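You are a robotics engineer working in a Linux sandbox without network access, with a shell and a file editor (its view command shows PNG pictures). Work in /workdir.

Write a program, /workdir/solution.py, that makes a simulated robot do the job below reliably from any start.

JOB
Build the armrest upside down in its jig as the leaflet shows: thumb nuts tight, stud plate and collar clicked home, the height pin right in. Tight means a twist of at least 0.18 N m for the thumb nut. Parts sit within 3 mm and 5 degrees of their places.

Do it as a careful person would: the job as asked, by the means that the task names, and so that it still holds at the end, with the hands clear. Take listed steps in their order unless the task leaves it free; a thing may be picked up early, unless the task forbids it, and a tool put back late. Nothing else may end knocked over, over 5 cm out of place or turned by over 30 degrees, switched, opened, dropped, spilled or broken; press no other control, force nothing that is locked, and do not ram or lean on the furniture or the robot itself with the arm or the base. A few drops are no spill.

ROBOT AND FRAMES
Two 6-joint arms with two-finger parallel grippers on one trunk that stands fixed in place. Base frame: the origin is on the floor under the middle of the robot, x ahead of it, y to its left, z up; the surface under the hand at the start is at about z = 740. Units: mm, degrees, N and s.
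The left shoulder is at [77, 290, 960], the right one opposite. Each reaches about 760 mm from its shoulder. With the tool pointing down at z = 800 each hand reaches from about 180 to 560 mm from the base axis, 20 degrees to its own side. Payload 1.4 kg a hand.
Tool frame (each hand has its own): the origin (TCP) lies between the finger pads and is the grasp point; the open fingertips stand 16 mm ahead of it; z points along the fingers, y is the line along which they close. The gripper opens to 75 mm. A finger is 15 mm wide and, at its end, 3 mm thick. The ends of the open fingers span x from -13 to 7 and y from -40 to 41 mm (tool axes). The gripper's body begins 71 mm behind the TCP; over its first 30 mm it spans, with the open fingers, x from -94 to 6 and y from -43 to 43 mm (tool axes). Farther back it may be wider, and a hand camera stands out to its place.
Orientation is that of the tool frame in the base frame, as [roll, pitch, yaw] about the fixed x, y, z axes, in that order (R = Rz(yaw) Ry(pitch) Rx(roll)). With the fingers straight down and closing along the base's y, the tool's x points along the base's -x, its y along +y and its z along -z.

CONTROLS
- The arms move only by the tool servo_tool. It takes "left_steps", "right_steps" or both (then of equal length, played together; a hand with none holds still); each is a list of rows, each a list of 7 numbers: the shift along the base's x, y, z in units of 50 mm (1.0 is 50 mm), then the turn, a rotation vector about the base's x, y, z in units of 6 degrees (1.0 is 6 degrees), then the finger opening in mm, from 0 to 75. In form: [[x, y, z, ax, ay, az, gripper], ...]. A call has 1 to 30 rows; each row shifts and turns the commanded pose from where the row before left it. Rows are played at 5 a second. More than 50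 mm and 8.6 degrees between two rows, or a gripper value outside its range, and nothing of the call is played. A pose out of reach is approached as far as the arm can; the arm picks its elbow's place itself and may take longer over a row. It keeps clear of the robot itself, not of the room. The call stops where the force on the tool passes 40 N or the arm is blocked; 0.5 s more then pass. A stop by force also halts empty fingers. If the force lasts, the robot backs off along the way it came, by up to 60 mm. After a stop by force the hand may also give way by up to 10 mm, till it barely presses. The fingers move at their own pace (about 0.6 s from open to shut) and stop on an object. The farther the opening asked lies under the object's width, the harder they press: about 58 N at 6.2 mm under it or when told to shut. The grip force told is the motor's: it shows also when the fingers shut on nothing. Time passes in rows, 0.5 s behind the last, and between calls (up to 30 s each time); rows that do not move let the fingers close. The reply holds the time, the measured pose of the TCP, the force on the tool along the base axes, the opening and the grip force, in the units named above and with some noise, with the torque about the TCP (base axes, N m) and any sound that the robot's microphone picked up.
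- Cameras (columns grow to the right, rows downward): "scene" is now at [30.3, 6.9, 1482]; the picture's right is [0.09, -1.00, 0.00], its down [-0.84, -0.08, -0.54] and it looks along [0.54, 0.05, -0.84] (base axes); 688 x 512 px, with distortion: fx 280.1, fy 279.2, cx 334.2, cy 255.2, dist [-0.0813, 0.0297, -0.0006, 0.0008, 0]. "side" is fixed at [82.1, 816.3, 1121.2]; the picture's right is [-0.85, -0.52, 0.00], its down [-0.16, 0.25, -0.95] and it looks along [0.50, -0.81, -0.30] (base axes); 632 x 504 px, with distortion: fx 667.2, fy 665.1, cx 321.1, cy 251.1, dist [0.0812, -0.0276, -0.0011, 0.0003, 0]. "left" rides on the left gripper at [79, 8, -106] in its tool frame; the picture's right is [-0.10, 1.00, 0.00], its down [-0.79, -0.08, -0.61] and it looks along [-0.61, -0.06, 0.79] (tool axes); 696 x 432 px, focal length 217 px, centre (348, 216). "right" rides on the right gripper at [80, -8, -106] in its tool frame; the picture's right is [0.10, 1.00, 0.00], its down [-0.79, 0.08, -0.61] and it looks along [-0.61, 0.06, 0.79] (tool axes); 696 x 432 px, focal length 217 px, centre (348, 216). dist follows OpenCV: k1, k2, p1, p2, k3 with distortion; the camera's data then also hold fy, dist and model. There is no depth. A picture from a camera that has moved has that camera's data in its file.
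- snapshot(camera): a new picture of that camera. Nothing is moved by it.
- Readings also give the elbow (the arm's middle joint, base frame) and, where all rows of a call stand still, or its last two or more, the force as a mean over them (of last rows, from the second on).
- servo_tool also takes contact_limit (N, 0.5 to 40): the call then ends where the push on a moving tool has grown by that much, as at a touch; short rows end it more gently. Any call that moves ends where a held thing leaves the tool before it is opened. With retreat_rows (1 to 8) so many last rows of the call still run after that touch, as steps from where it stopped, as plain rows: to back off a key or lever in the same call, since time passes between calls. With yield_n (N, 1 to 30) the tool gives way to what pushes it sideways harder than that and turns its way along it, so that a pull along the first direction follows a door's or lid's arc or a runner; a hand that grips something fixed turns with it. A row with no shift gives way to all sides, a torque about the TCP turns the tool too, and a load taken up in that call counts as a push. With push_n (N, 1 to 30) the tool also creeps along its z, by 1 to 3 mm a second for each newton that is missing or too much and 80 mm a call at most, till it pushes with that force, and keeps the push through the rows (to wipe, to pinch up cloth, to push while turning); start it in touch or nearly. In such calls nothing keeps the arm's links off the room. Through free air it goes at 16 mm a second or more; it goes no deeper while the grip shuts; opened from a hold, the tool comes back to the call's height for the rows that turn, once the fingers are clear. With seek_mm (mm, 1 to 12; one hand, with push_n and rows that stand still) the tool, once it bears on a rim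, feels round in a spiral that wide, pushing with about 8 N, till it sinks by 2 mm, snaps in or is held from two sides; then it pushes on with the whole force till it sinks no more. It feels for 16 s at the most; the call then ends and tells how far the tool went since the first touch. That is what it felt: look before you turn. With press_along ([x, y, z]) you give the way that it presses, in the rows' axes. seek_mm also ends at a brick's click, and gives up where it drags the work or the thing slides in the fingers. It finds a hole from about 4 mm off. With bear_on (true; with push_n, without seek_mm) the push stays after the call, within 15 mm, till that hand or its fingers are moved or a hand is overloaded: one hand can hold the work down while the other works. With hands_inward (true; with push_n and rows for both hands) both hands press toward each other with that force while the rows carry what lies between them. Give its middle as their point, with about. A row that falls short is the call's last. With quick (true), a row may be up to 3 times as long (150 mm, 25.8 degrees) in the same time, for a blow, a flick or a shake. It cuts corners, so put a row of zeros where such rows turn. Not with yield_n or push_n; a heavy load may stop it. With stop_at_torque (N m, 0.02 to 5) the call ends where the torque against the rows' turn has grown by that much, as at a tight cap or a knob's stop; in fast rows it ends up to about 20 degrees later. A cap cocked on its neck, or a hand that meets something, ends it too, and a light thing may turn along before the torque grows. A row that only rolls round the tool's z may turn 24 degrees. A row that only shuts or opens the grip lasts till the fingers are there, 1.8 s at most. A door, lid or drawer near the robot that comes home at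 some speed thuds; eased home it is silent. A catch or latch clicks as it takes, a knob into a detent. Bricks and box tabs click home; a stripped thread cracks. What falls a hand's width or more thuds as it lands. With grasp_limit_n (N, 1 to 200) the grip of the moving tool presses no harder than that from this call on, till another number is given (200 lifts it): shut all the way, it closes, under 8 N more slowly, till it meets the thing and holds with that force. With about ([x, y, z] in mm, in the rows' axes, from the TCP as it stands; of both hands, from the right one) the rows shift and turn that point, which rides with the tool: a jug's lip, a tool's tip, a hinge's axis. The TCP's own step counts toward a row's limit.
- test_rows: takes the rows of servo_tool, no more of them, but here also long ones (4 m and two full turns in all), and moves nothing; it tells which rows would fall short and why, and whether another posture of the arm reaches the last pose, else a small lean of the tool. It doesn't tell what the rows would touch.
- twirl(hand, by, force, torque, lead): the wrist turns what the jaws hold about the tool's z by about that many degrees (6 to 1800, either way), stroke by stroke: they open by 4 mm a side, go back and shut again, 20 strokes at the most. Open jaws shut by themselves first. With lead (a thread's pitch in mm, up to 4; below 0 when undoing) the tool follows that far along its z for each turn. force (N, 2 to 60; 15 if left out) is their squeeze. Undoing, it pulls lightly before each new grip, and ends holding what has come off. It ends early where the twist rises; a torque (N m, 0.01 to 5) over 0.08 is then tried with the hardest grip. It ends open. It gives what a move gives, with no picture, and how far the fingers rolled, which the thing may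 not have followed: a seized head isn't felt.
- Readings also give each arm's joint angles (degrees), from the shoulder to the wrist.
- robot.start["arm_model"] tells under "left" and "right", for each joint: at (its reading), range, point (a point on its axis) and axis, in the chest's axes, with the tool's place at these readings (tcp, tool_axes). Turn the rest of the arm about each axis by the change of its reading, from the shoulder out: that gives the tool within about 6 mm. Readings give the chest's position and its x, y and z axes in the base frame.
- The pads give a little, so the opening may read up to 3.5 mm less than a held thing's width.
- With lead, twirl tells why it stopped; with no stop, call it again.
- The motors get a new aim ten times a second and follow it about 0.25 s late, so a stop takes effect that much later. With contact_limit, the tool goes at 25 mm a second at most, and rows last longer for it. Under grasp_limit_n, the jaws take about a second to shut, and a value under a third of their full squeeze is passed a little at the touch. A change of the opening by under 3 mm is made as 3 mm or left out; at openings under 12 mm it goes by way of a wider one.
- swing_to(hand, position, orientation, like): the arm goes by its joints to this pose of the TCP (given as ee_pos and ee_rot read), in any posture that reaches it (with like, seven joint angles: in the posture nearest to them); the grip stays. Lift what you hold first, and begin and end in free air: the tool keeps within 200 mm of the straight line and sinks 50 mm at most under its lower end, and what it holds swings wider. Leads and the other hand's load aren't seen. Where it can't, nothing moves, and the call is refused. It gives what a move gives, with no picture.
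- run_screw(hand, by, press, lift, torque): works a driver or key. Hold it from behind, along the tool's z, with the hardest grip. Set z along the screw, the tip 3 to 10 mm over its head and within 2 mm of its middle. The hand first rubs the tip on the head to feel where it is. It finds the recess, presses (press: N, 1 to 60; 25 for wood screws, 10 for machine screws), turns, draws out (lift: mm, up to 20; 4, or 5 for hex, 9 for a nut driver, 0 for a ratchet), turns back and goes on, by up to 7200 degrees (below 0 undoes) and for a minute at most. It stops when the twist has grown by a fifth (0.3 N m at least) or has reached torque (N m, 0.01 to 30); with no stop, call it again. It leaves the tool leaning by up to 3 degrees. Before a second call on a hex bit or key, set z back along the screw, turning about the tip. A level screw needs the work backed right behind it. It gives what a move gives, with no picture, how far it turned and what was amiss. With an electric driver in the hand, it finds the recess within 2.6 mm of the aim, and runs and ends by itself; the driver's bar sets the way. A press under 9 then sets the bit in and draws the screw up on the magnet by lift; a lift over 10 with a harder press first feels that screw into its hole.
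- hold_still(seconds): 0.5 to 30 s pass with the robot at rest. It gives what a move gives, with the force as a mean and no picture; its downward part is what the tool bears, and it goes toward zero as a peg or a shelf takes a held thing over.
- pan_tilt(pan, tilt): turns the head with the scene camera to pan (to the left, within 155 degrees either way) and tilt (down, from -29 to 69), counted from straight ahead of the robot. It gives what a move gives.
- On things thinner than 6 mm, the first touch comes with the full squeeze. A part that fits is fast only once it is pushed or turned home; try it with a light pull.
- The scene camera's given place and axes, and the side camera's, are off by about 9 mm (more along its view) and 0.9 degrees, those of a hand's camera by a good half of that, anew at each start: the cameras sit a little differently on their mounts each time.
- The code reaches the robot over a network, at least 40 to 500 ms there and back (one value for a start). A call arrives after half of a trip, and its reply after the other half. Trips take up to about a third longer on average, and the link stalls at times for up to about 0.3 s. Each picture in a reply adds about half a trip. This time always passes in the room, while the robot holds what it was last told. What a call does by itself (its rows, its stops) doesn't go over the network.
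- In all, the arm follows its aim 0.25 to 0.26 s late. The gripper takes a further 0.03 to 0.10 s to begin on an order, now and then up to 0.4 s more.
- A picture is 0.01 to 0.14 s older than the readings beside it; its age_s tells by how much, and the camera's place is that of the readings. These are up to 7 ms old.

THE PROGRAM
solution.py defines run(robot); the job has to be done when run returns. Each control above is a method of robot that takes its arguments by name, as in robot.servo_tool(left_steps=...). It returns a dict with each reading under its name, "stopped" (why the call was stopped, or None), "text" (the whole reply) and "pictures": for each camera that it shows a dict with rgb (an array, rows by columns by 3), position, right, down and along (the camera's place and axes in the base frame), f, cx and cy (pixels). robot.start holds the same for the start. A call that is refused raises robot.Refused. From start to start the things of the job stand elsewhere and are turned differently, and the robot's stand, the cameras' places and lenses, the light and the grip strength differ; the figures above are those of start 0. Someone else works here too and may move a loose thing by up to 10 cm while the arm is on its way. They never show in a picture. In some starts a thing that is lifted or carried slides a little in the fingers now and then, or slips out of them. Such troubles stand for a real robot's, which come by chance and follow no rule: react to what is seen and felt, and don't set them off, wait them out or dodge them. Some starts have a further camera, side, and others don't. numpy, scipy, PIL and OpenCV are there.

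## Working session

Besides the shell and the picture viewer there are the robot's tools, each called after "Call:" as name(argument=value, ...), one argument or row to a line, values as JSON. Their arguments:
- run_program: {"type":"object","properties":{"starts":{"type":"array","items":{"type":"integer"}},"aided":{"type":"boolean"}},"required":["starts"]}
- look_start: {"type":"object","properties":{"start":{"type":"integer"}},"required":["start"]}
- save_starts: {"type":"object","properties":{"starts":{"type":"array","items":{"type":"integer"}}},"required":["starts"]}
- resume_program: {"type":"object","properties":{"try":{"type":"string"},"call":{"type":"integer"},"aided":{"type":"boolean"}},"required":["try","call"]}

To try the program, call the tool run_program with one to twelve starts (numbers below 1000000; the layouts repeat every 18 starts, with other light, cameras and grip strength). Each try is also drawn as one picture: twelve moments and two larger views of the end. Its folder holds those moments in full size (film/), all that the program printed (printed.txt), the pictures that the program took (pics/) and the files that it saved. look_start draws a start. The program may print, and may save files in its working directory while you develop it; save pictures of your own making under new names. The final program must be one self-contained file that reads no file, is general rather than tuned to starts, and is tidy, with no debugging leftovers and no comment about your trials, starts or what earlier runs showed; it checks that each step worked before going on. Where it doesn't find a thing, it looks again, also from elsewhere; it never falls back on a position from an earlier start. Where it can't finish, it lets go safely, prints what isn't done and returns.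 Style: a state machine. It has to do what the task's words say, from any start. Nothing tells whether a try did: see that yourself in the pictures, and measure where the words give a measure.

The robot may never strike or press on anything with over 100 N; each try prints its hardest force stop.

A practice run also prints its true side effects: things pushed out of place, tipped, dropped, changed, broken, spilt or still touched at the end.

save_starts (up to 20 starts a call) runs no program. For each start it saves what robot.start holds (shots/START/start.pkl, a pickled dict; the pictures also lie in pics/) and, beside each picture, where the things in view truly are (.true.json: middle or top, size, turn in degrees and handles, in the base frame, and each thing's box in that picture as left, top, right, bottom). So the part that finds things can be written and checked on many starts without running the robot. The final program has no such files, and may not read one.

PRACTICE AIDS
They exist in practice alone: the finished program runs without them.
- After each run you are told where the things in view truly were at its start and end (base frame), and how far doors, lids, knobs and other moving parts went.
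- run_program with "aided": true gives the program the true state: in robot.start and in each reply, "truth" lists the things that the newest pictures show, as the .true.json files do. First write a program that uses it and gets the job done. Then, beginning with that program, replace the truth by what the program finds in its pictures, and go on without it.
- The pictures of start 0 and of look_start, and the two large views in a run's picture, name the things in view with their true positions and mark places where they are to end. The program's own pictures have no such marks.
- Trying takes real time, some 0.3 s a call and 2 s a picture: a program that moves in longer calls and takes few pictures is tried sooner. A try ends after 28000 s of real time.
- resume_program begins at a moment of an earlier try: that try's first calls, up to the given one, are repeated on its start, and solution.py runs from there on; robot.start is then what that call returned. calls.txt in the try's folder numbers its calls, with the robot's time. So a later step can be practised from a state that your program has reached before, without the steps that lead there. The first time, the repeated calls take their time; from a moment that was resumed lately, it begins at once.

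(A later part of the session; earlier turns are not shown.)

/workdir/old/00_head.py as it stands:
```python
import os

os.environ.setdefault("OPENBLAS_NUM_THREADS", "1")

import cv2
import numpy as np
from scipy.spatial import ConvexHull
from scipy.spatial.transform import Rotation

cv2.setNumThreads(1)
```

```bash
cd /workdir && wc -l src/*.py && ls dev tmp | head -100
```

```text
    12 src/00_head.py
   246 src/10_geometry.py
    85 src/15_kinematics.py
   237 src/20_models.py
   280 src/30_vision.py
   121 src/40_world.py
   404 src/50_arm.py
    39 src/60_survey.py
   258 src/62_detect.py
    53 src/68_seats.py
   245 src/70_plan.py
   136 src/75_skills.py
    35 src/80_job.py
  2151 total
dev:
__pycache__
devrun.py
ds.py
gfit.py
gpar.json
gpar2.json
kin0.py
lib.py
mfit.py
par.json
pmodels.py
refit.py
sets.py

tmp:
007_start2.pkl
007_start4.pkl
a.png
b.png
boot0.pkl
boot1.pkl
boot10.pkl
boot11.pkl
boot12.pkl
boot13.pkl
boot14.pkl
boot15.pkl
boot16.pkl
boot17.pkl
boot2.pkl
boot3.pkl
boot4.pkl
boot5.pkl
boot6.pkl
boot7.pkl
boot8.pkl
boot9.pkl
c0.png
c1.png
c10.png
c14.png
c2.png
c3.png
c5.png
c7.png
colours.pkl
crop.py
found0.pkl
found1.pkl
found10.pkl
found11.pkl
found12.pkl
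found13.pkl
found14.pkl
found15.pkl
found16.pkl
found17.pkl
found2.pkl
found3.pkl
found4.pkl
found5.pkl
found6.pkl
found7.pkl
found8.pkl
found9.pkl
g1.py
g2.py
g3.py
g4.py
g5.py
gn.pkl
h1.py
h2.py
k1.py
k2.py
l.sh
lay.py
mont.py
o1.txt
o2.txt
pairs.pkl
plan_g.py
r1.py
r2.py
side0.png
side1.png
side2.png
state.pkl
sv.py
t1.py
t10.py
t11.py
t2.py
t3.py
t4.py
t5.py
t6.py
t7.py
t8.py
```

```bash
cd /workdir && cat src/00_head.py src/10_geometry.py src/15_kinematics.py src/20_models.py
```

```text
import copy
import os
from collections import namedtuple

os.environ.setdefault("OPENBLAS_NUM_THREADS", "1")

import cv2
import numpy as np
from scipy.spatial import ConvexHull
from scipy.spatial.transform import Rotation

cv2.setNumThreads(1)
# ---------------------------------------------------------------- rigid motions

X, Y, Z = np.eye(3)


def rot(axis, degrees):
    """Rotation matrix (or a stack of them) about a unit axis."""
    angle = np.radians(np.asarray(degrees, float))[..., None, None]
    cross = np.cross(np.eye(3), axis)
    return np.eye(3) + np.sin(angle) * cross + (1 - np.cos(angle)) * (cross @ cross)


def frame(turn=np.eye(3), place=(0, 0, 0)):
    """Homogeneous pose (or a stack of them)."""
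    turn, place = np.asarray(turn, float), np.asarray(place, float)
    pose = np.zeros(np.broadcast_shapes(turn.shape[:-2], place.shape[:-1]) + (4, 4))
    pose[..., :3, :3], pose[..., :3, 3], pose[..., 3, 3] = turn, place, 1
    return pose


def shift(x=0.0, y=0.0, z=0.0):
    return frame(place=(x, y, z))


def along(way, distance, pose):
    """A pose moved by a distance (or by each of several) in a direction."""
    return frame(place=np.multiply.outer(distance, way)) @ pose


def inv(pose):
    turn = np.swapaxes(pose[..., :3, :3], -1, -2)
    return frame(turn, -(turn @ pose[..., :3, 3:])[..., 0])


def carry(pose, points):
    """Points (n, 3) taken through a pose or a stack of poses."""
    return np.asarray(points, float) @ np.swapaxes(pose[..., :3, :3], -1, -2) + pose[..., None, :3, 3]


def unit(vector):
    vector = np.asarray(vector, float)
    return vector / np.maximum(np.linalg.norm(vector, axis=-1, keepdims=True), 1e-12)


def from_twist(twist):
    """Pose of a small motion [x, y, z in mm, rotation vector in degrees]."""
    twist = np.asarray(twist, float)
    return frame(Rotation.from_rotvec(twist[..., 3:], degrees=True).as_matrix(), twist[..., :3])


def to_twist(pose):
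    turn = Rotation.from_matrix(pose[..., :3, :3]).as_rotvec(degrees=True)
    return np.concatenate([pose[..., :3, 3], turn], -1)


def apart(a, b):
    """Distance and angle between two poses."""
    twist = to_twist(inv(a) @ b)
    return np.linalg.norm(twist[..., :3], axis=-1), np.linalg.norm(twist[..., 3:], axis=-1)


def angle_between(a, b):
    return np.degrees(np.arccos(np.clip(np.sum(unit(a) * unit(b), -1), -1, 1)))


def turn_onto(a, b):
    """The shortest rotation that takes direction a to direction b."""
    axis = np.cross(a, b)
    if np.linalg.norm(axis) < 1e-9:
        axis = np.cross(a, X if abs(a[0]) < 0.9 else Y)
    return rot(unit(axis), angle_between(a, b))


def turned_about(point, turn):
    return frame(turn, point - turn @ point)


# ---------------------------------------------------------------- shapes

class Solid:
    """A convex piece: the hull of some points."""

    def __init__(self, points, material=None):
        self.points = np.asarray(points, float)
        self.material = material
        planes = ConvexHull(self.points).equations
        self.planes = planes[np.unique(planes.round(4) + 0.0, axis=0, return_index=True)[1]]
        self.centre = (self.points.min(0) + self.points.max(0)) / 2
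        self.half = self.points.max(0) - self.centre
        self.radius = np.linalg.norm(self.points - self.centre, axis=1).max()

    def moved(self, pose):
        return Solid(carry(pose, self.points), self.material)

    def height(self, points):
        """How far points lie outside (a lower bound; below 0 inside)."""
        return (points @ self.planes[:, :3].T + self.planes[:, 3]).max(-1)

    def edges(self):
        """Corner numbers and the two face normals of each edge."""
        on = np.abs(self.points @ self.planes[:, :3].T + self.planes[:, 3]) < 1e-3
        shared = np.triu(on.T.astype(int) @ on, 1)
        for a, b in zip(*np.nonzero(shared >= 2)):
            corners = np.flatnonzero(on[:, a] & on[:, b])
            yield corners[0], corners[-1], self.planes[a, :3], self.planes[b, :3]


def box(xs, ys, zs, material=None):
    return Solid([(x, y, z) for x in xs for y in ys for z in zs], material)


def loft(*layers, material=None):
    """Hull of outlines at several heights: (outline, z), ..."""
    return Solid(np.vstack([np.c_[outline, np.full(len(outline), z)] for outline, z in layers]), material)


def prism(outline, low, high, material=None):
    return loft((outline, low), (outline, high), material=material)


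def circle(radius, x=0.0, y=0.0, sides=24):
    angles = np.arange(sides) * 2 * np.pi / sides
    return np.c_[x + radius * np.cos(angles), y + radius * np.sin(angles)]


def rounded(length, width, radius, steps=5):
    """Outline of a rectangle with round corners."""
    arc = np.radians(np.linspace(0, 90, steps + 1))
    quarter = np.c_[length / 2 - radius + radius * np.cos(arc), width / 2 - radius + radius * np.sin(arc)]
    return np.vstack([quarter * sign for sign in ((1, 1), (-1, 1), (-1, -1), (1, -1))])


def sleeve(outer, inner, low, high, material=None):
    """Four walls round a rectangular opening; outer and inner are (length, width)."""
    (a, b), (c, d) = np.divide(outer, 2), np.divide(inner, 2)
    return ([box((-a, a), (s * d, s * b), (low, high), material) for s in (1, -1)]
            + [box((s * c, s * a), (-d, d), (low, high), material) for s in (1, -1)])


def round_sleeve(outline, inner, low, high, material=None):
    """The same inside a rounded outline."""
    (a, b), side = np.divide(inner, 2), outline[:, 1].max()
    end = np.vstack([outline[outline[:, 0] > 0], [(a, side), (a, -side)]])
    return ([box((-a, a), (s * b, s * side), (low, high), material) for s in (1, -1)]
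            + [prism(s * end, low, high, material) for s in (1, -1)])


def thinned(points, cell):
    """Numbers of the points that remain when one is kept in each cell of a grid."""
    return np.sort(np.unique(np.floor(points / cell + 0.37).astype(int), axis=0, return_index=True)[1])


def rim(centre, normal, radius):
    """The mouth of a bore, or a screw head: a circle drawn on a face."""
    return carry(frame(turn_onto(Z, np.asarray(normal, float)), centre),
                 np.c_[circle(radius, sides=12), np.zeros(12)]), np.asarray(normal, float)


CREASE, CORNER, CURVED, DRAWN = range(4)


class Shape:
    """A union of convex solids, with sample points along the edges that a camera can see."""

    def __init__(self, solids, rims=(), step=2.0):
        self.solids = solids
        self.corners = np.vstack([s.points for s in solids] + [loop for loop, _ in rims])
        self.centre = (self.corners.min(0) + self.corners.max(0)) / 2
        self.half = self.corners.max(0) - self.centre
        self.radius = np.linalg.norm(self.corners - self.centre, axis=1).max()
        self.centres = np.array([s.centre for s in solids])
        self.radii = np.array([s.radius for s in solids])
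        most = max(len(s.planes) for s in solids)
        self.planes = np.array([np.resize(s.planes, (most, 4)) for s in solids], np.float32)
        rows, first = [], 0
        for solid in solids:
            rows += [(first + i, first + j, a, b, CURVED if a @ b > 0.9 else CREASE) for i, j, a, b in solid.edges()]
            first += len(solid.points)
        for loop, normal in rims:
            rows += [(first + i, first + (i + 1) % len(loop), normal, normal, DRAWN) for i in range(len(loop))]
            first += len(loop)
        self._sample_edges(*map(np.array, zip(*rows)), step)
        self.cloud = self.points[thinned(self.points, 1.5 * step)]

    def _sample_edges(self, start, end, side_a, side_b, kind, step):
        along = self.corners[end] - self.corners[start]
        length = np.linalg.norm(along, axis=1)
        count = np.maximum(1, np.round(length / step)).astype(int)
        edge = np.repeat(np.arange(len(count)), count)
        share = (np.arange(len(edge)) - np.repeat(np.cumsum(count) - count, count) + 0.5) / count[edge]
        points = self.corners[start][edge] + share[:, None] * along[edge]
        a, b, kind = side_a[edge], side_b[edge], kind[edge]
        cosine = np.sum(a * b, 1, keepdims=True)
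        over_a = self.height(points + 0.03 * a - 0.15 * unit(b - cosine * a)) < 0
        over_b = self.height(points + 0.03 * b - 0.15 * unit(a - cosine * b)) < 0
        beyond = self.height(points + 0.1 * unit(a + b)) < 0
        hollow = (over_a ^ over_b) & beyond & (kind == CREASE)
        keep = hollow | ~(over_a | over_b | beyond)
        a, b = np.where((hollow & over_a)[:, None], -a, a), np.where((hollow & over_b)[:, None], -b, b)
        self.kind = np.where(hollow, CORNER, kind)[keep]
        self.points, self.side_a, self.side_b = points[keep], a[keep], b[keep]
        self.tangent, self.length = unit(along)[edge][keep], (length / count)[edge][keep]
        self.ends, self.share = np.c_[start, end][edge][keep], share[keep]

    def height(self, points, limit=20.0):
        """How far points lie outside the shape, up to a limit (a lower bound; below 0 inside)."""
        flat = points.reshape(-1, 3)
        height = np.full(len(flat), float(limit))
        near = np.flatnonzero(np.all(np.abs(flat - self.centre) < self.half + limit, 1))
        flat = flat[near].T.copy()
        for solid in self.solids if len(near) else ():
            outside = np.maximum(np.abs(flat - solid.centre[:, None]) - solid.half[:, None], 0)
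            outside = np.sqrt(np.sum(outside ** 2, 0))
            close = np.flatnonzero(outside < limit)
            if len(close):
                above = (solid.planes[:, :3] @ flat[:, close] + solid.planes[:, 3:]).max(0)
                above = np.where(outside[close] > 0, np.maximum(above, outside[close]), above)
                height[near[close]] = np.minimum(height[near[close]], above)
        return height.reshape(points.shape[:-1])

    def facing(self, eye):
        """Numbers of the edge samples that an eye would see if nothing were in the way."""
        sight = unit(eye - self.points)
        a, b = np.sum(sight * self.side_a, 1), np.sum(sight * self.side_b, 1)
        shown = np.choose(self.kind, [(a > 0) | (b > 0), (a > 0) & (b > 0), a * b < 0, a > 0.25])
        return np.flatnonzero(shown)

    def hides(self, points, eye, grow=-0.2):
        """Which points the shape hides from the eye; all in the shape's own frame."""
        hidden = np.zeros(len(points), bool)
        ray = eye - points
        span = np.linalg.norm(ray, axis=1)
        way = ray / span[:, None]
        to_centre = self.centres - eye
        reach = np.clip(-way @ to_centre.T, 0, span[:, None])
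        miss = np.sum(to_centre ** 2, 1) + reach * (reach + 2 * way @ to_centre.T)
        point, solid = np.nonzero(miss < (self.radii + max(grow, 0)) ** 2)
        if len(point):
            planes = self.planes[solid]
            height = np.einsum("npk,nk->np", planes[..., :3], points[point].astype(np.float32)) + planes[..., 3] - grow
            slope = np.einsum("npk,nk->np", planes[..., :3], ray[point].astype(np.float32))
            cut = -height / np.where(np.abs(slope) < 1e-6, 1e-6, slope)
            enter = np.where(slope <= -1e-6, cut, 0).max(1)
            leave = np.where(slope > -1e-6, cut, 1).min(1)
            hidden[point[np.maximum(enter, 0) < np.minimum(leave, 1)]] = True
        return hidden
# ---------------------------------------------------------------- the arms

SIDES = {"left": 1, "right": -1}
SHOULDER, UPPER_ARM, FOREARM, FOREARM_BEND, WRIST = 20.0, 264.0, 252.2, 13.76, 74.0
STRETCH = UPPER_ARM + FOREARM - 5.0  # nearer to a straight elbow the arm does not follow steadily
WRIST_TO_TCP = np.array([44.0, 0.0, 166.3])
JOINT_RANGE = np.array([[-148, 148], [-88, 118], [2, 175], [-88, 88], [-88, 88], [-118, 118]], float)
DOWN = np.diag([-1.0, 1.0, -1.0])


def arm_base(side):
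    return np.array([60.0, 300.0 * SIDES[side], 960.0])


def joints_of(side, reply):
    """The six moving joints: swing, shoulder, elbow, wrist pitch, wrist yaw and roll."""
    read, sign = reply[side + "_joint angles"], -SIDES[side]
    return np.array([sign * read[0], read[1], read[3], read[4], sign * (read[5] - 90), sign * read[6]])


def pose_of(side, reply):
    return frame(Rotation.from_euler("xyz", reply[side + "_ee_rot"], degrees=True).as_matrix(), reply[side + "_ee_pos"])


def joint_places(side, joints):
    """Shoulder, elbow, wrist pitch joint and wrist centre, for one set of joints or a stack."""
    slope = np.radians(np.cumsum(joints[..., 1:4], -1) - [0, FOREARM_BEND, 0])
    links = np.array([UPPER_ARM, FOREARM, WRIST])
    out = SHOULDER + np.cumsum(np.insert(links * np.sin(slope), 0, 0, -1), -1)
    up = np.cumsum(np.insert(links * np.cos(slope), 0, 0, -1), -1)
    swing = np.radians(joints[..., :1])
    return arm_base(side) + np.stack([out * np.cos(swing), out * np.sin(swing), up], -1)


def tool_pose(side, joints):
    joints = np.asarray(joints, float)
    turn = (rot(Z, joints[..., 0]) @ rot(Y, joints[..., 1:4].sum(-1))
            @ rot(X, joints[..., 4]) @ rot(Z, joints[..., 5]))
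    return frame(turn, joint_places(side, joints)[..., 3, :] + turn @ WRIST_TO_TCP)


def solve_joints(side, pose):
    """Joints for tool poses, and how far they keep from their limits (degrees; below 0 out of reach)."""
    turn = pose[..., :3, :3]
    wrist = pose[..., :3, 3] - turn @ WRIST_TO_TCP - arm_base(side)
    swing = np.degrees(np.arctan2(wrist[..., 1], wrist[..., 0]))
    local = rot(Z, -swing) @ turn
    pitch = np.arctan2(local[..., 0, 2], local[..., 2, 2]) % (2 * np.pi)
    out = np.hypot(wrist[..., 0], wrist[..., 1]) - SHOULDER - WRIST * np.sin(pitch)
    up = wrist[..., 2] - WRIST * np.cos(pitch)
    bend = np.arccos(np.clip((out ** 2 + up ** 2 - UPPER_ARM ** 2 - FOREARM ** 2) / (2 * UPPER_ARM * FOREARM), -1, 1))
    shoulder = np.degrees(np.arctan2(out, up) - np.arctan2(FOREARM * np.sin(bend), UPPER_ARM + FOREARM * np.cos(bend)))
    elbow = np.degrees(bend) + FOREARM_BEND
    joints = np.stack([swing, shoulder, elbow, np.degrees(pitch) - shoulder - elbow,
                       -np.degrees(np.arcsin(np.clip(local[..., 1, 2], -1, 1))),
                       np.degrees(np.arctan2(local[..., 1, 0], local[..., 1, 1]))], -1)
    room = np.minimum(joints - JOINT_RANGE[:, 0], JOINT_RANGE[:, 1] - joints).min(-1)
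    return joints, np.minimum(room, STRETCH - np.hypot(out, up))


def twist_of_turns(pose, points, axes):
    """The tool's twist, in its own axes, for one degree about each of some axes (6 by n)."""
    back = np.swapaxes(pose[..., :3, :3], -1, -2)
    moved = np.radians(np.cross(axes, pose[..., None, :3, 3] - points))
    return np.concatenate([back @ np.swapaxes(moved, -1, -2), back @ np.swapaxes(axes, -1, -2)], -2)


def joint_slopes(side, joints):
    """The tool's twist for one degree of each joint."""
    pose, places = tool_pose(side, joints), joint_places(side, joints)
    swing = rot(Z, joints[..., 0])
    yaw = swing @ rot(Y, joints[..., 1:4].sum(-1))
    axes = np.stack([swing[..., 2]] + 3 * [swing[..., 1]] + [yaw[..., 0], pose[..., :3, 2]], -2)
    points = np.insert(places[..., [0, 1, 2, 3, 3], :], 0, arm_base(side), -2)
    return twist_of_turns(pose, points, axes)


def link_balls(side, joints):
    """Centres and radii of balls that cover the arm from the shoulder to the wrist."""
    shoulder, elbow, pitch, centre = np.moveaxis(joint_places(side, joints), -2, 0)
    back = -(rot(Z, joints[..., 0]) @ rot(Y, joints[..., 1:4].sum(-1)))[..., 0]
    centres = ([shoulder + share * (elbow - shoulder) for share in (0, 0.25, 0.5, 0.75, 1)]
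               + [elbow + share * (pitch - elbow) for share in (0.2, 0.4, 0.6, 0.8, 1)]
               + [(pitch + centre) / 2 + 20 * back, centre, centre + 50 * back])
    return np.stack(centres, -2), np.array([55, 45, 45, 45, 50, 70, 60, 50, 45, 45, 48, 42, 40.0])
# ---------------------------------------------------------------- the bench
# The bench frame has its origin on the table under the middle of the jig's nest, x to the back, z up.

TABLE_HEIGHT = 740.0
BOARD, JIG = 8.0, 11.8
BOARDS = [((-59.7, 43.2), (-134.8, 134.8), JIG), ((-120, 150), (165, 385), BOARD), ((-120, 150), (-405, -165), BOARD)]
STUD = 66.0


def nest_block(inner, half):
    outline = ((inner, JIG), (inner, 22.6), (inner + 2.7, 28), (inner + 12, 28), (inner + 12, JIG))
    return np.array([(u, v, z) for v in (-half, half) for u, z in outline])


def bench_shape():
    solids = [box(xs, ys, (0, top), "wood") for xs, ys, top in BOARDS]
    screws = [rim((x, y, top + 0.2), Z, 4.1) for xs, ys, top in BOARDS
              for x in np.add(xs, (8.8, -8.8)) for y in np.add(ys, (8.8, -8.8))]
    for sign in (1, -1):
        solids += [Solid(nest_block(29.8, 12) * [sign, 1, 1] + [0, y, 0], "wood") for y in (72, -72)]
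        solids.append(Solid(nest_block(110.7, 14)[:, [1, 0, 2]] * [1, sign, 1], "wood"))
    solids += [wall.moved(shift(40.2, -350)) for wall in sleeve((40, 70), (13.1, 39.2), BOARD, 42, "wood")]
    solids += [prism(circle(2.7, -95, y, 16), BOARD, 12.8, "metal") for y in (-375, -315, -255, -195)]
    return Shape(solids, screws)


def rests_shape():
    """The bars under the glide strip and the forks under the pin."""
    solids = [box((79, 123), (y - 3, y + 3), (BOARD, 16), "wood") for y in (230, 320)]
    solids += [box((x - 2, x + 2), (-283, -267), (BOARD, 26), "wood") for x in (84, 104)]
    solids += [box((x - 2, x + 2), (y - 1.8, y + 1.8), (26, 32), "wood") for x in (84, 104) for y in (-281.2, -268.8)]
    return Shape(solids + [box((64, 74), (-279, -271), (BOARD, 18), "wood")])


BENCH, RESTS = bench_shape(), rests_shape()
LEAFLET = Shape([Solid([(x, y, z) for y in (-210, 210) for x, z in ((0, 0), (153, 265), (193, 0))], "paper")], step=6)
ROOM = Shape([box((-2000, 2000), (-2000, 2000), (-200, 0)),
              box((-2000, 2000), (-2000, -535), (0, 2000)),
              box((410, 2000), (-2000, 2000), (0, 2000)),
              box((-140, 410), (445, 2000), (0, 110)),
              box((150, 410), (445, 2000), (0, 280))], step=2000)
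STAND = Shape([box((-75, 157), (-410, 410), (868, 895)), prism(circle(55), 895, 1560)]
              + [prism(circle(55, 60, y), 895, 960) for y in (300, -300)], step=8)

# ---------------------------------------------------------------- the gripper

TIP = 16.0
# z, straight edge, back edge, inner face, outer face and outer face at the back edge of the finger on +y
FINGER_PROFILE = [(13.6, 6.2, -5.5, -0.3, 2.2, 2.9), (8.6, 5.9, -10.4, -0.2, 3.8, 3.6), (-4.4, 5.9, -22.0, 0.1, 5.4, 5.4),
                  (-22.4, 6.0, -37.9, 1.2, 11.3, 10.4), (-38.4, 6.0, -52.7, 2.3, 18.4, 18.4),
                  (-46.4, 6.1, -65.4, 2.8, 21.5, 20.8), (-52.4, 6.0, -92.1, 3.9, 24.4, 11.0),
                  (-60.4, 8.0, -91.7, 4.0, 23.0, 16.8)]


def finger_shape(sign, profile):
    cuts = [[(front, sign * inner, z), (front, sign * outer, z), (back, sign * outer_back, z), (back, sign * inner, z)]
            for z, front, back, inner, outer, outer_back in profile]
    return Shape([Solid(a + b) for a, b in zip(cuts, cuts[1:])])


FINGERS = {sign: finger_shape(sign, FINGER_PROFILE) for sign in (1, -1)}
FINGER_ROOM = finger_shape(1, [(TIP, 7, -6, 0, 3, 3), (8.6, 7, -11, 0, 4, 4), (-4.4, 7, -22.5, 0, 6, 6), FINGER_PROFILE[3],
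                               (-46.4, 7, -64, 2.8, 22, 22), (-53, 7, -94, 4, 25, 14), (-69, 10, -94, 4, 25, 20)])
PALM = [box((-96, 12), (-45, 45), (-91, -59)), box((-96, -68), (-18, 18), (-116, -91)),
        prism(circle(31, -44, sides=12), -200, -91)]
PALM_SHAPE = Shape(PALM, step=8)
BODY_ROOM = {side: Shape(PALM + [Solid([(x, y + sign * dy, z + dz) for x, dy, dz in ((-16, 0, 0), (80, 8, 10))
                                        for y in (-7, 7) for z in (-131, -117)]),
                                 box((68, 109), (sign * 8 - 16, sign * 8 + 16), (-134, -93))], step=5)
             for side, sign in SIDES.items()}


def hand_points(side, gap):
    finger = FINGER_ROOM.cloud + [0, gap / 2, 0]
    finger = np.vstack([finger[finger[:, 2] > -10], finger[finger[:, 2] <= -10][::3]])
    return np.vstack([finger, finger * [1, -1, 1], BODY_ROOM[side].cloud[::2], FINGER_ROOM.corners[:4] + [0, gap / 2, 0],
                      (FINGER_ROOM.corners[:4] + [0, gap / 2, 0]) * [1, -1, 1], BODY_ROOM[side].corners])


def hand_corners(side, gap):
    finger = FINGER_ROOM.corners + [0, gap / 2, 0]
    return np.vstack([finger, finger * [1, -1, 1], BODY_ROOM[side].corners])


def hand_height(side, gap, points, limit):
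    """How far points (tool frame) lie from the gripper."""
    folded = np.stack([points[..., 0], np.abs(points[..., 1]) - gap / 2, points[..., 2]], -1)
    return np.minimum(FINGER_ROOM.height(folded, limit), BODY_ROOM[side].height(points, limit))


# ---------------------------------------------------------------- the parts
# Each part's frame has z up as it sits in the armrest, with the origin at its foot.

def pad_shape():
    outline = rounded(220, 58, 18)
    return Shape([prism(outline, 0, 20, "black")] + round_sleeve(outline, (180, 39.4), 20, 26, "black"))


def plate_shape():
    studs = [loft((circle(2.8, x, 0, 16), 14), (circle(2.8, x, 0, 16), 47), (circle(1.8, x, 0, 16), 48), material="metal")
             for x in (STUD, -STUD)]
    return Shape([prism(rounded(178, 38, 0.8, 1), 0, 14.1, "blue")] + studs)


def strip_shape():
    holes = [rim((x, 0, z), Z * sign, 3.7) for x in (STUD, -STUD) for z, sign in ((0, -1), (8, 1))]
    return Shape([prism(rounded(170, 36, 5.2), 0, 8, "white")], holes)


def column_shape():
    solids = [prism(rounded(170, 36, 8.6), 0, 6, "black")] + sleeve((55.4, 29.3), (48.2, 22.1), 6, 96, "black")
    solids += [Solid([(sign * x, y, z) for y in (-2.1, 2.1) for x, z in ((27.7, 6), (44, 6), (27.7, 30))], "black")
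               for sign in (1, -1)]
    holes = [rim((x, 0, 6), Z, 3.4) for x in (STUD, -STUD)] + [rim((0, sign * 14.65, 42.2), Y * sign, 4.0) for sign in (1, -1)]
    return Shape(solids, holes)


def spacer_shape():
    return Shape([prism(circle(11), 0, 8, "metal")], [rim((0, 0, z), Z * sign, 3.3) for z, sign in ((0, -1), (8, 1))])


def nut_shape():
    return Shape([prism(circle(6.9), 0, 11.9, "yellow"), prism(circle(13.1), 11.9, 24, "yellow")], [rim((0, 0, 0), -Z, 3.3)])


def liner_shape():
    solids = []
    for length, side, heights in ((23.1, 10.5, (0, 30.6)), (28, 15, (30.6, 40))):
        solids += [box((19.4, length), (-side, side), heights, "white")]
        solids += [box((0, 19.4), (sign * 6.55, sign * side), heights, "white") for sign in (1, -1)]
    return Shape(solids)


def collar_shape():
    outline = rounded(64, 38, 2.6, 2)
    return Shape(round_sleeve(outline, (41.5, 15.4), 18.3, 22, "grey") + round_sleeve(outline, (56.8, 30.8), 0, 18.3, "grey"))


def bracket_shape():
    def oblong(a, b):
        return np.array([(x, y) for x in (-a, a) for y in (-b, b)])
    solids = [loft((oblong(17.6, 4.5), 0), (oblong(19, 5.9), 4.4), (oblong(19, 5.9), 126.9), material="metal"),
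              prism(rounded(38, 91, 3.7, 3) + [0, 39.6], 126.9, 135, "metal")]
    holes = [rim((0, sign * 5.9, z), Y * sign, 4.6) for sign in (1, -1) for z in (18, 36)]
    holes += [rim((0, y, z), Z * sign, 3.3) for y in (40, 68) for z, sign in ((135, 1), (126.9, -1))]
    return Shape(solids, holes)


def pin_shape():
    shaft = loft((circle(2.6, sides=16), 0), (circle(4, sides=16), 2), (circle(4, sides=16), 34), material="metal")
    return Shape([prism(circle(11.8), 34, 48, "red"), shaft])


def grid(xs, ys, zs):
    return np.array([(x, y, z) for x in np.ravel(xs) for y in np.ravel(ys) for z in np.ravel(zs)], float)


def lowest(shape, turns):
    """How far below its origin the shape reaches when turned."""
    return (turns[..., 2, :] @ shape.corners.T).min(-1)


def ground_under(place):
    """The height of the board or the table at a place."""
    return sum(top for xs, ys, top in BOARDS if xs[0] < place[0] < xs[1] and ys[0] < place[1] < ys[1])


class Kind:
    """A sort of part: its shape, where it can be pinched, and how it can lie on a table."""

    def __init__(self, name, shape, turns, weight, balance, pinches, rests):
        self.name, self.shape = name, shape
        self.round = turns > 2
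        self.symmetries = frame(rot(Z, np.arange(turns) * 360 / turns))
        self.weight, self.balance = weight, np.array(balance, float)
        self.pinches = pinches  # closing axis, width and the points that may lie just inside the fingertips
        self.rests = [unit(down) for down in rests]
        self.material = max(shape.solids, key=lambda solid: np.prod(solid.half)).material

    def twin(self, pose, like):
        """Of the poses that look the same, the one nearest to another."""
        relative = np.swapaxes(pose[..., :3, :3], -1, -2) @ like[..., :3, :3]
        angle = np.degrees(np.arctan2(relative[..., 1, 0] - relative[..., 0, 1], relative[..., 0, 0] + relative[..., 1, 1]))
        step = 360 / len(self.symmetries)
        return pose @ frame(rot(Z, angle if self.round else step * np.rint(angle / step)))

    def differences(self, poses, pose):
        """How far the part's corners lie from those at another pose."""
        corners = self.shape.centre + self.shape.half * grid(*3 * [(-0.8, 0.8)])
        return np.linalg.norm(carry(self.twin(poses, pose), corners) - carry(pose, corners), axis=-1).max(-1)

    def face_up(self, poses):
        """The same poses, with a part whose two faces are alike taken as right way up."""
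        over = (poses[:, 2, 2] < 0) & (self in (SPACER, STRIP))
        return np.where(over[:, None, None], poses @ turned_about(self.shape.centre, rot(X, 180)), poses)

    def downs(self):
        """All directions in the part's own axes that may point down when it lies."""
        downs = np.vstack([self.symmetries[:, :3, :3] @ down for down in self.rests])
        return downs[thinned(downs, 0.01)]

    def levelled(self, pose):
        """The pose in which the part lies on the board or the table, on its nearest rest."""
        downs = self.downs() @ pose[:3, :3].T
        middle = carry(pose, [self.balance])[0]
        level = turned_about(middle, turn_onto(downs[downs[:, 2].argmin()], -Z)) @ pose
        level[2, 3] = ground_under(middle) - lowest(self.shape, level[:3, :3])
        return level


PAD = Kind("arm pad", pad_shape(), 2, 2.0, (0, 0, 12),
           [(Y, 58, grid(np.arange(-80, 81, 16), 0, (9, 12, 16))), (X, 20, grid((-100, 100), (-6, 0, 6), (26, 27, 28, 29)))],
           [-Z, Z, Y])
PLATE = Kind("stud plate", plate_shape(), 2, 1.2, (0, 0, 9),
             [(Y, 38, grid(np.arange(-45, 46, 15), 0, (8, 12, 13.5, 15, 16.5))),
              (Z, 14.1, grid((-30, -15, 0, 15, 30), (-12, -4, 4, 12), 7.05))], [-Z, Y, (0, 0.74, 0.67)])
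STRIP = Kind("glide strip", strip_shape(), 2, 0.5, (0, 0, 4),
             [(Y, 36, grid(np.arange(-48, 49, 12), 0, (4, 6, 7.5, 9, 10.5)))], [-Z, Y])
COLUMN = Kind("arm column", column_shape(), 2, 1.3, (0, 0, 32),
              [(Y, 29.3, grid((-12, 0, 12), 0, (45, 60, 75))), (X, 55.4, grid(0, 0, (45, 60, 75)))], [-Z, Y])
SPACER = Kind("spacer", spacer_shape(), 24, 0.1, (0, 0, 4),
              [(Y, 22, grid(0, 0, (4, 6, 7, 8, 9, 10)))], [-Z, X])
NUT = Kind("thumb nut", nut_shape(), 24, 0.1, (0, 0, 15),
           [(Y, 26, grid(0, 0, (15, 18, 21)))], [-Z, Z, (0.89, 0, -0.46), X])
LINER = Kind("slide liner", liner_shape(), 1, 0.2, (13.5, 0, 25),
             [(Y, 30, grid((9, 14, 19, 23), 0, (33, 35.5, 38))), (Y, 21, grid((9, 15), 0, (8, 16))),
              (X, 28, grid(14, (-8, 0, 8), (33, 35.5, 38)))], [-Z, Z, -X, X, Y, -Y])
COLLAR = Kind("column collar", collar_shape(), 2, 0.3, (0, 0, 13),
              [(Y, 38, grid((-14, 0, 14), 0, (9, 12, 15))), (X, 64, grid(0, (-6, 0, 6), (9, 12, 15))),
               (Z, 22, grid((-14, 0, 14), (-12, 12), 11))], [-Z, Z, Y, X])
BRACKET = Kind("seat bracket", bracket_shape(), 1, 3.0, (0, 13, 85),
               [(X, 38, np.vstack([grid(0, (-3, 0, 3), (70, 85, 100, 112, 120, 128)), grid(0, (8, 18, 30), (128, 131, 134))])),
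                (Y, 11.8, grid((-10, 0, 10), 0, (60, 75, 90))), (Z, 8.1, grid((-10, 0, 10), (30, 42, 54), 130.95))],
               [X, -X, (0, 0.85, -0.52), -Y, Z])
PIN = Kind("height pin", pin_shape(), 24, 0.2, (0, 0, 34),
           [(Y, 23.4, grid(0, 0, (39, 41.5, 44)))], [(0.97, 0, -0.23), X, Z])
KINDS = [PAD, PLATE, STRIP, COLUMN, SPACER, SPACER, NUT, NUT, LINER, LINER, COLLAR, BRACKET, PIN]
```

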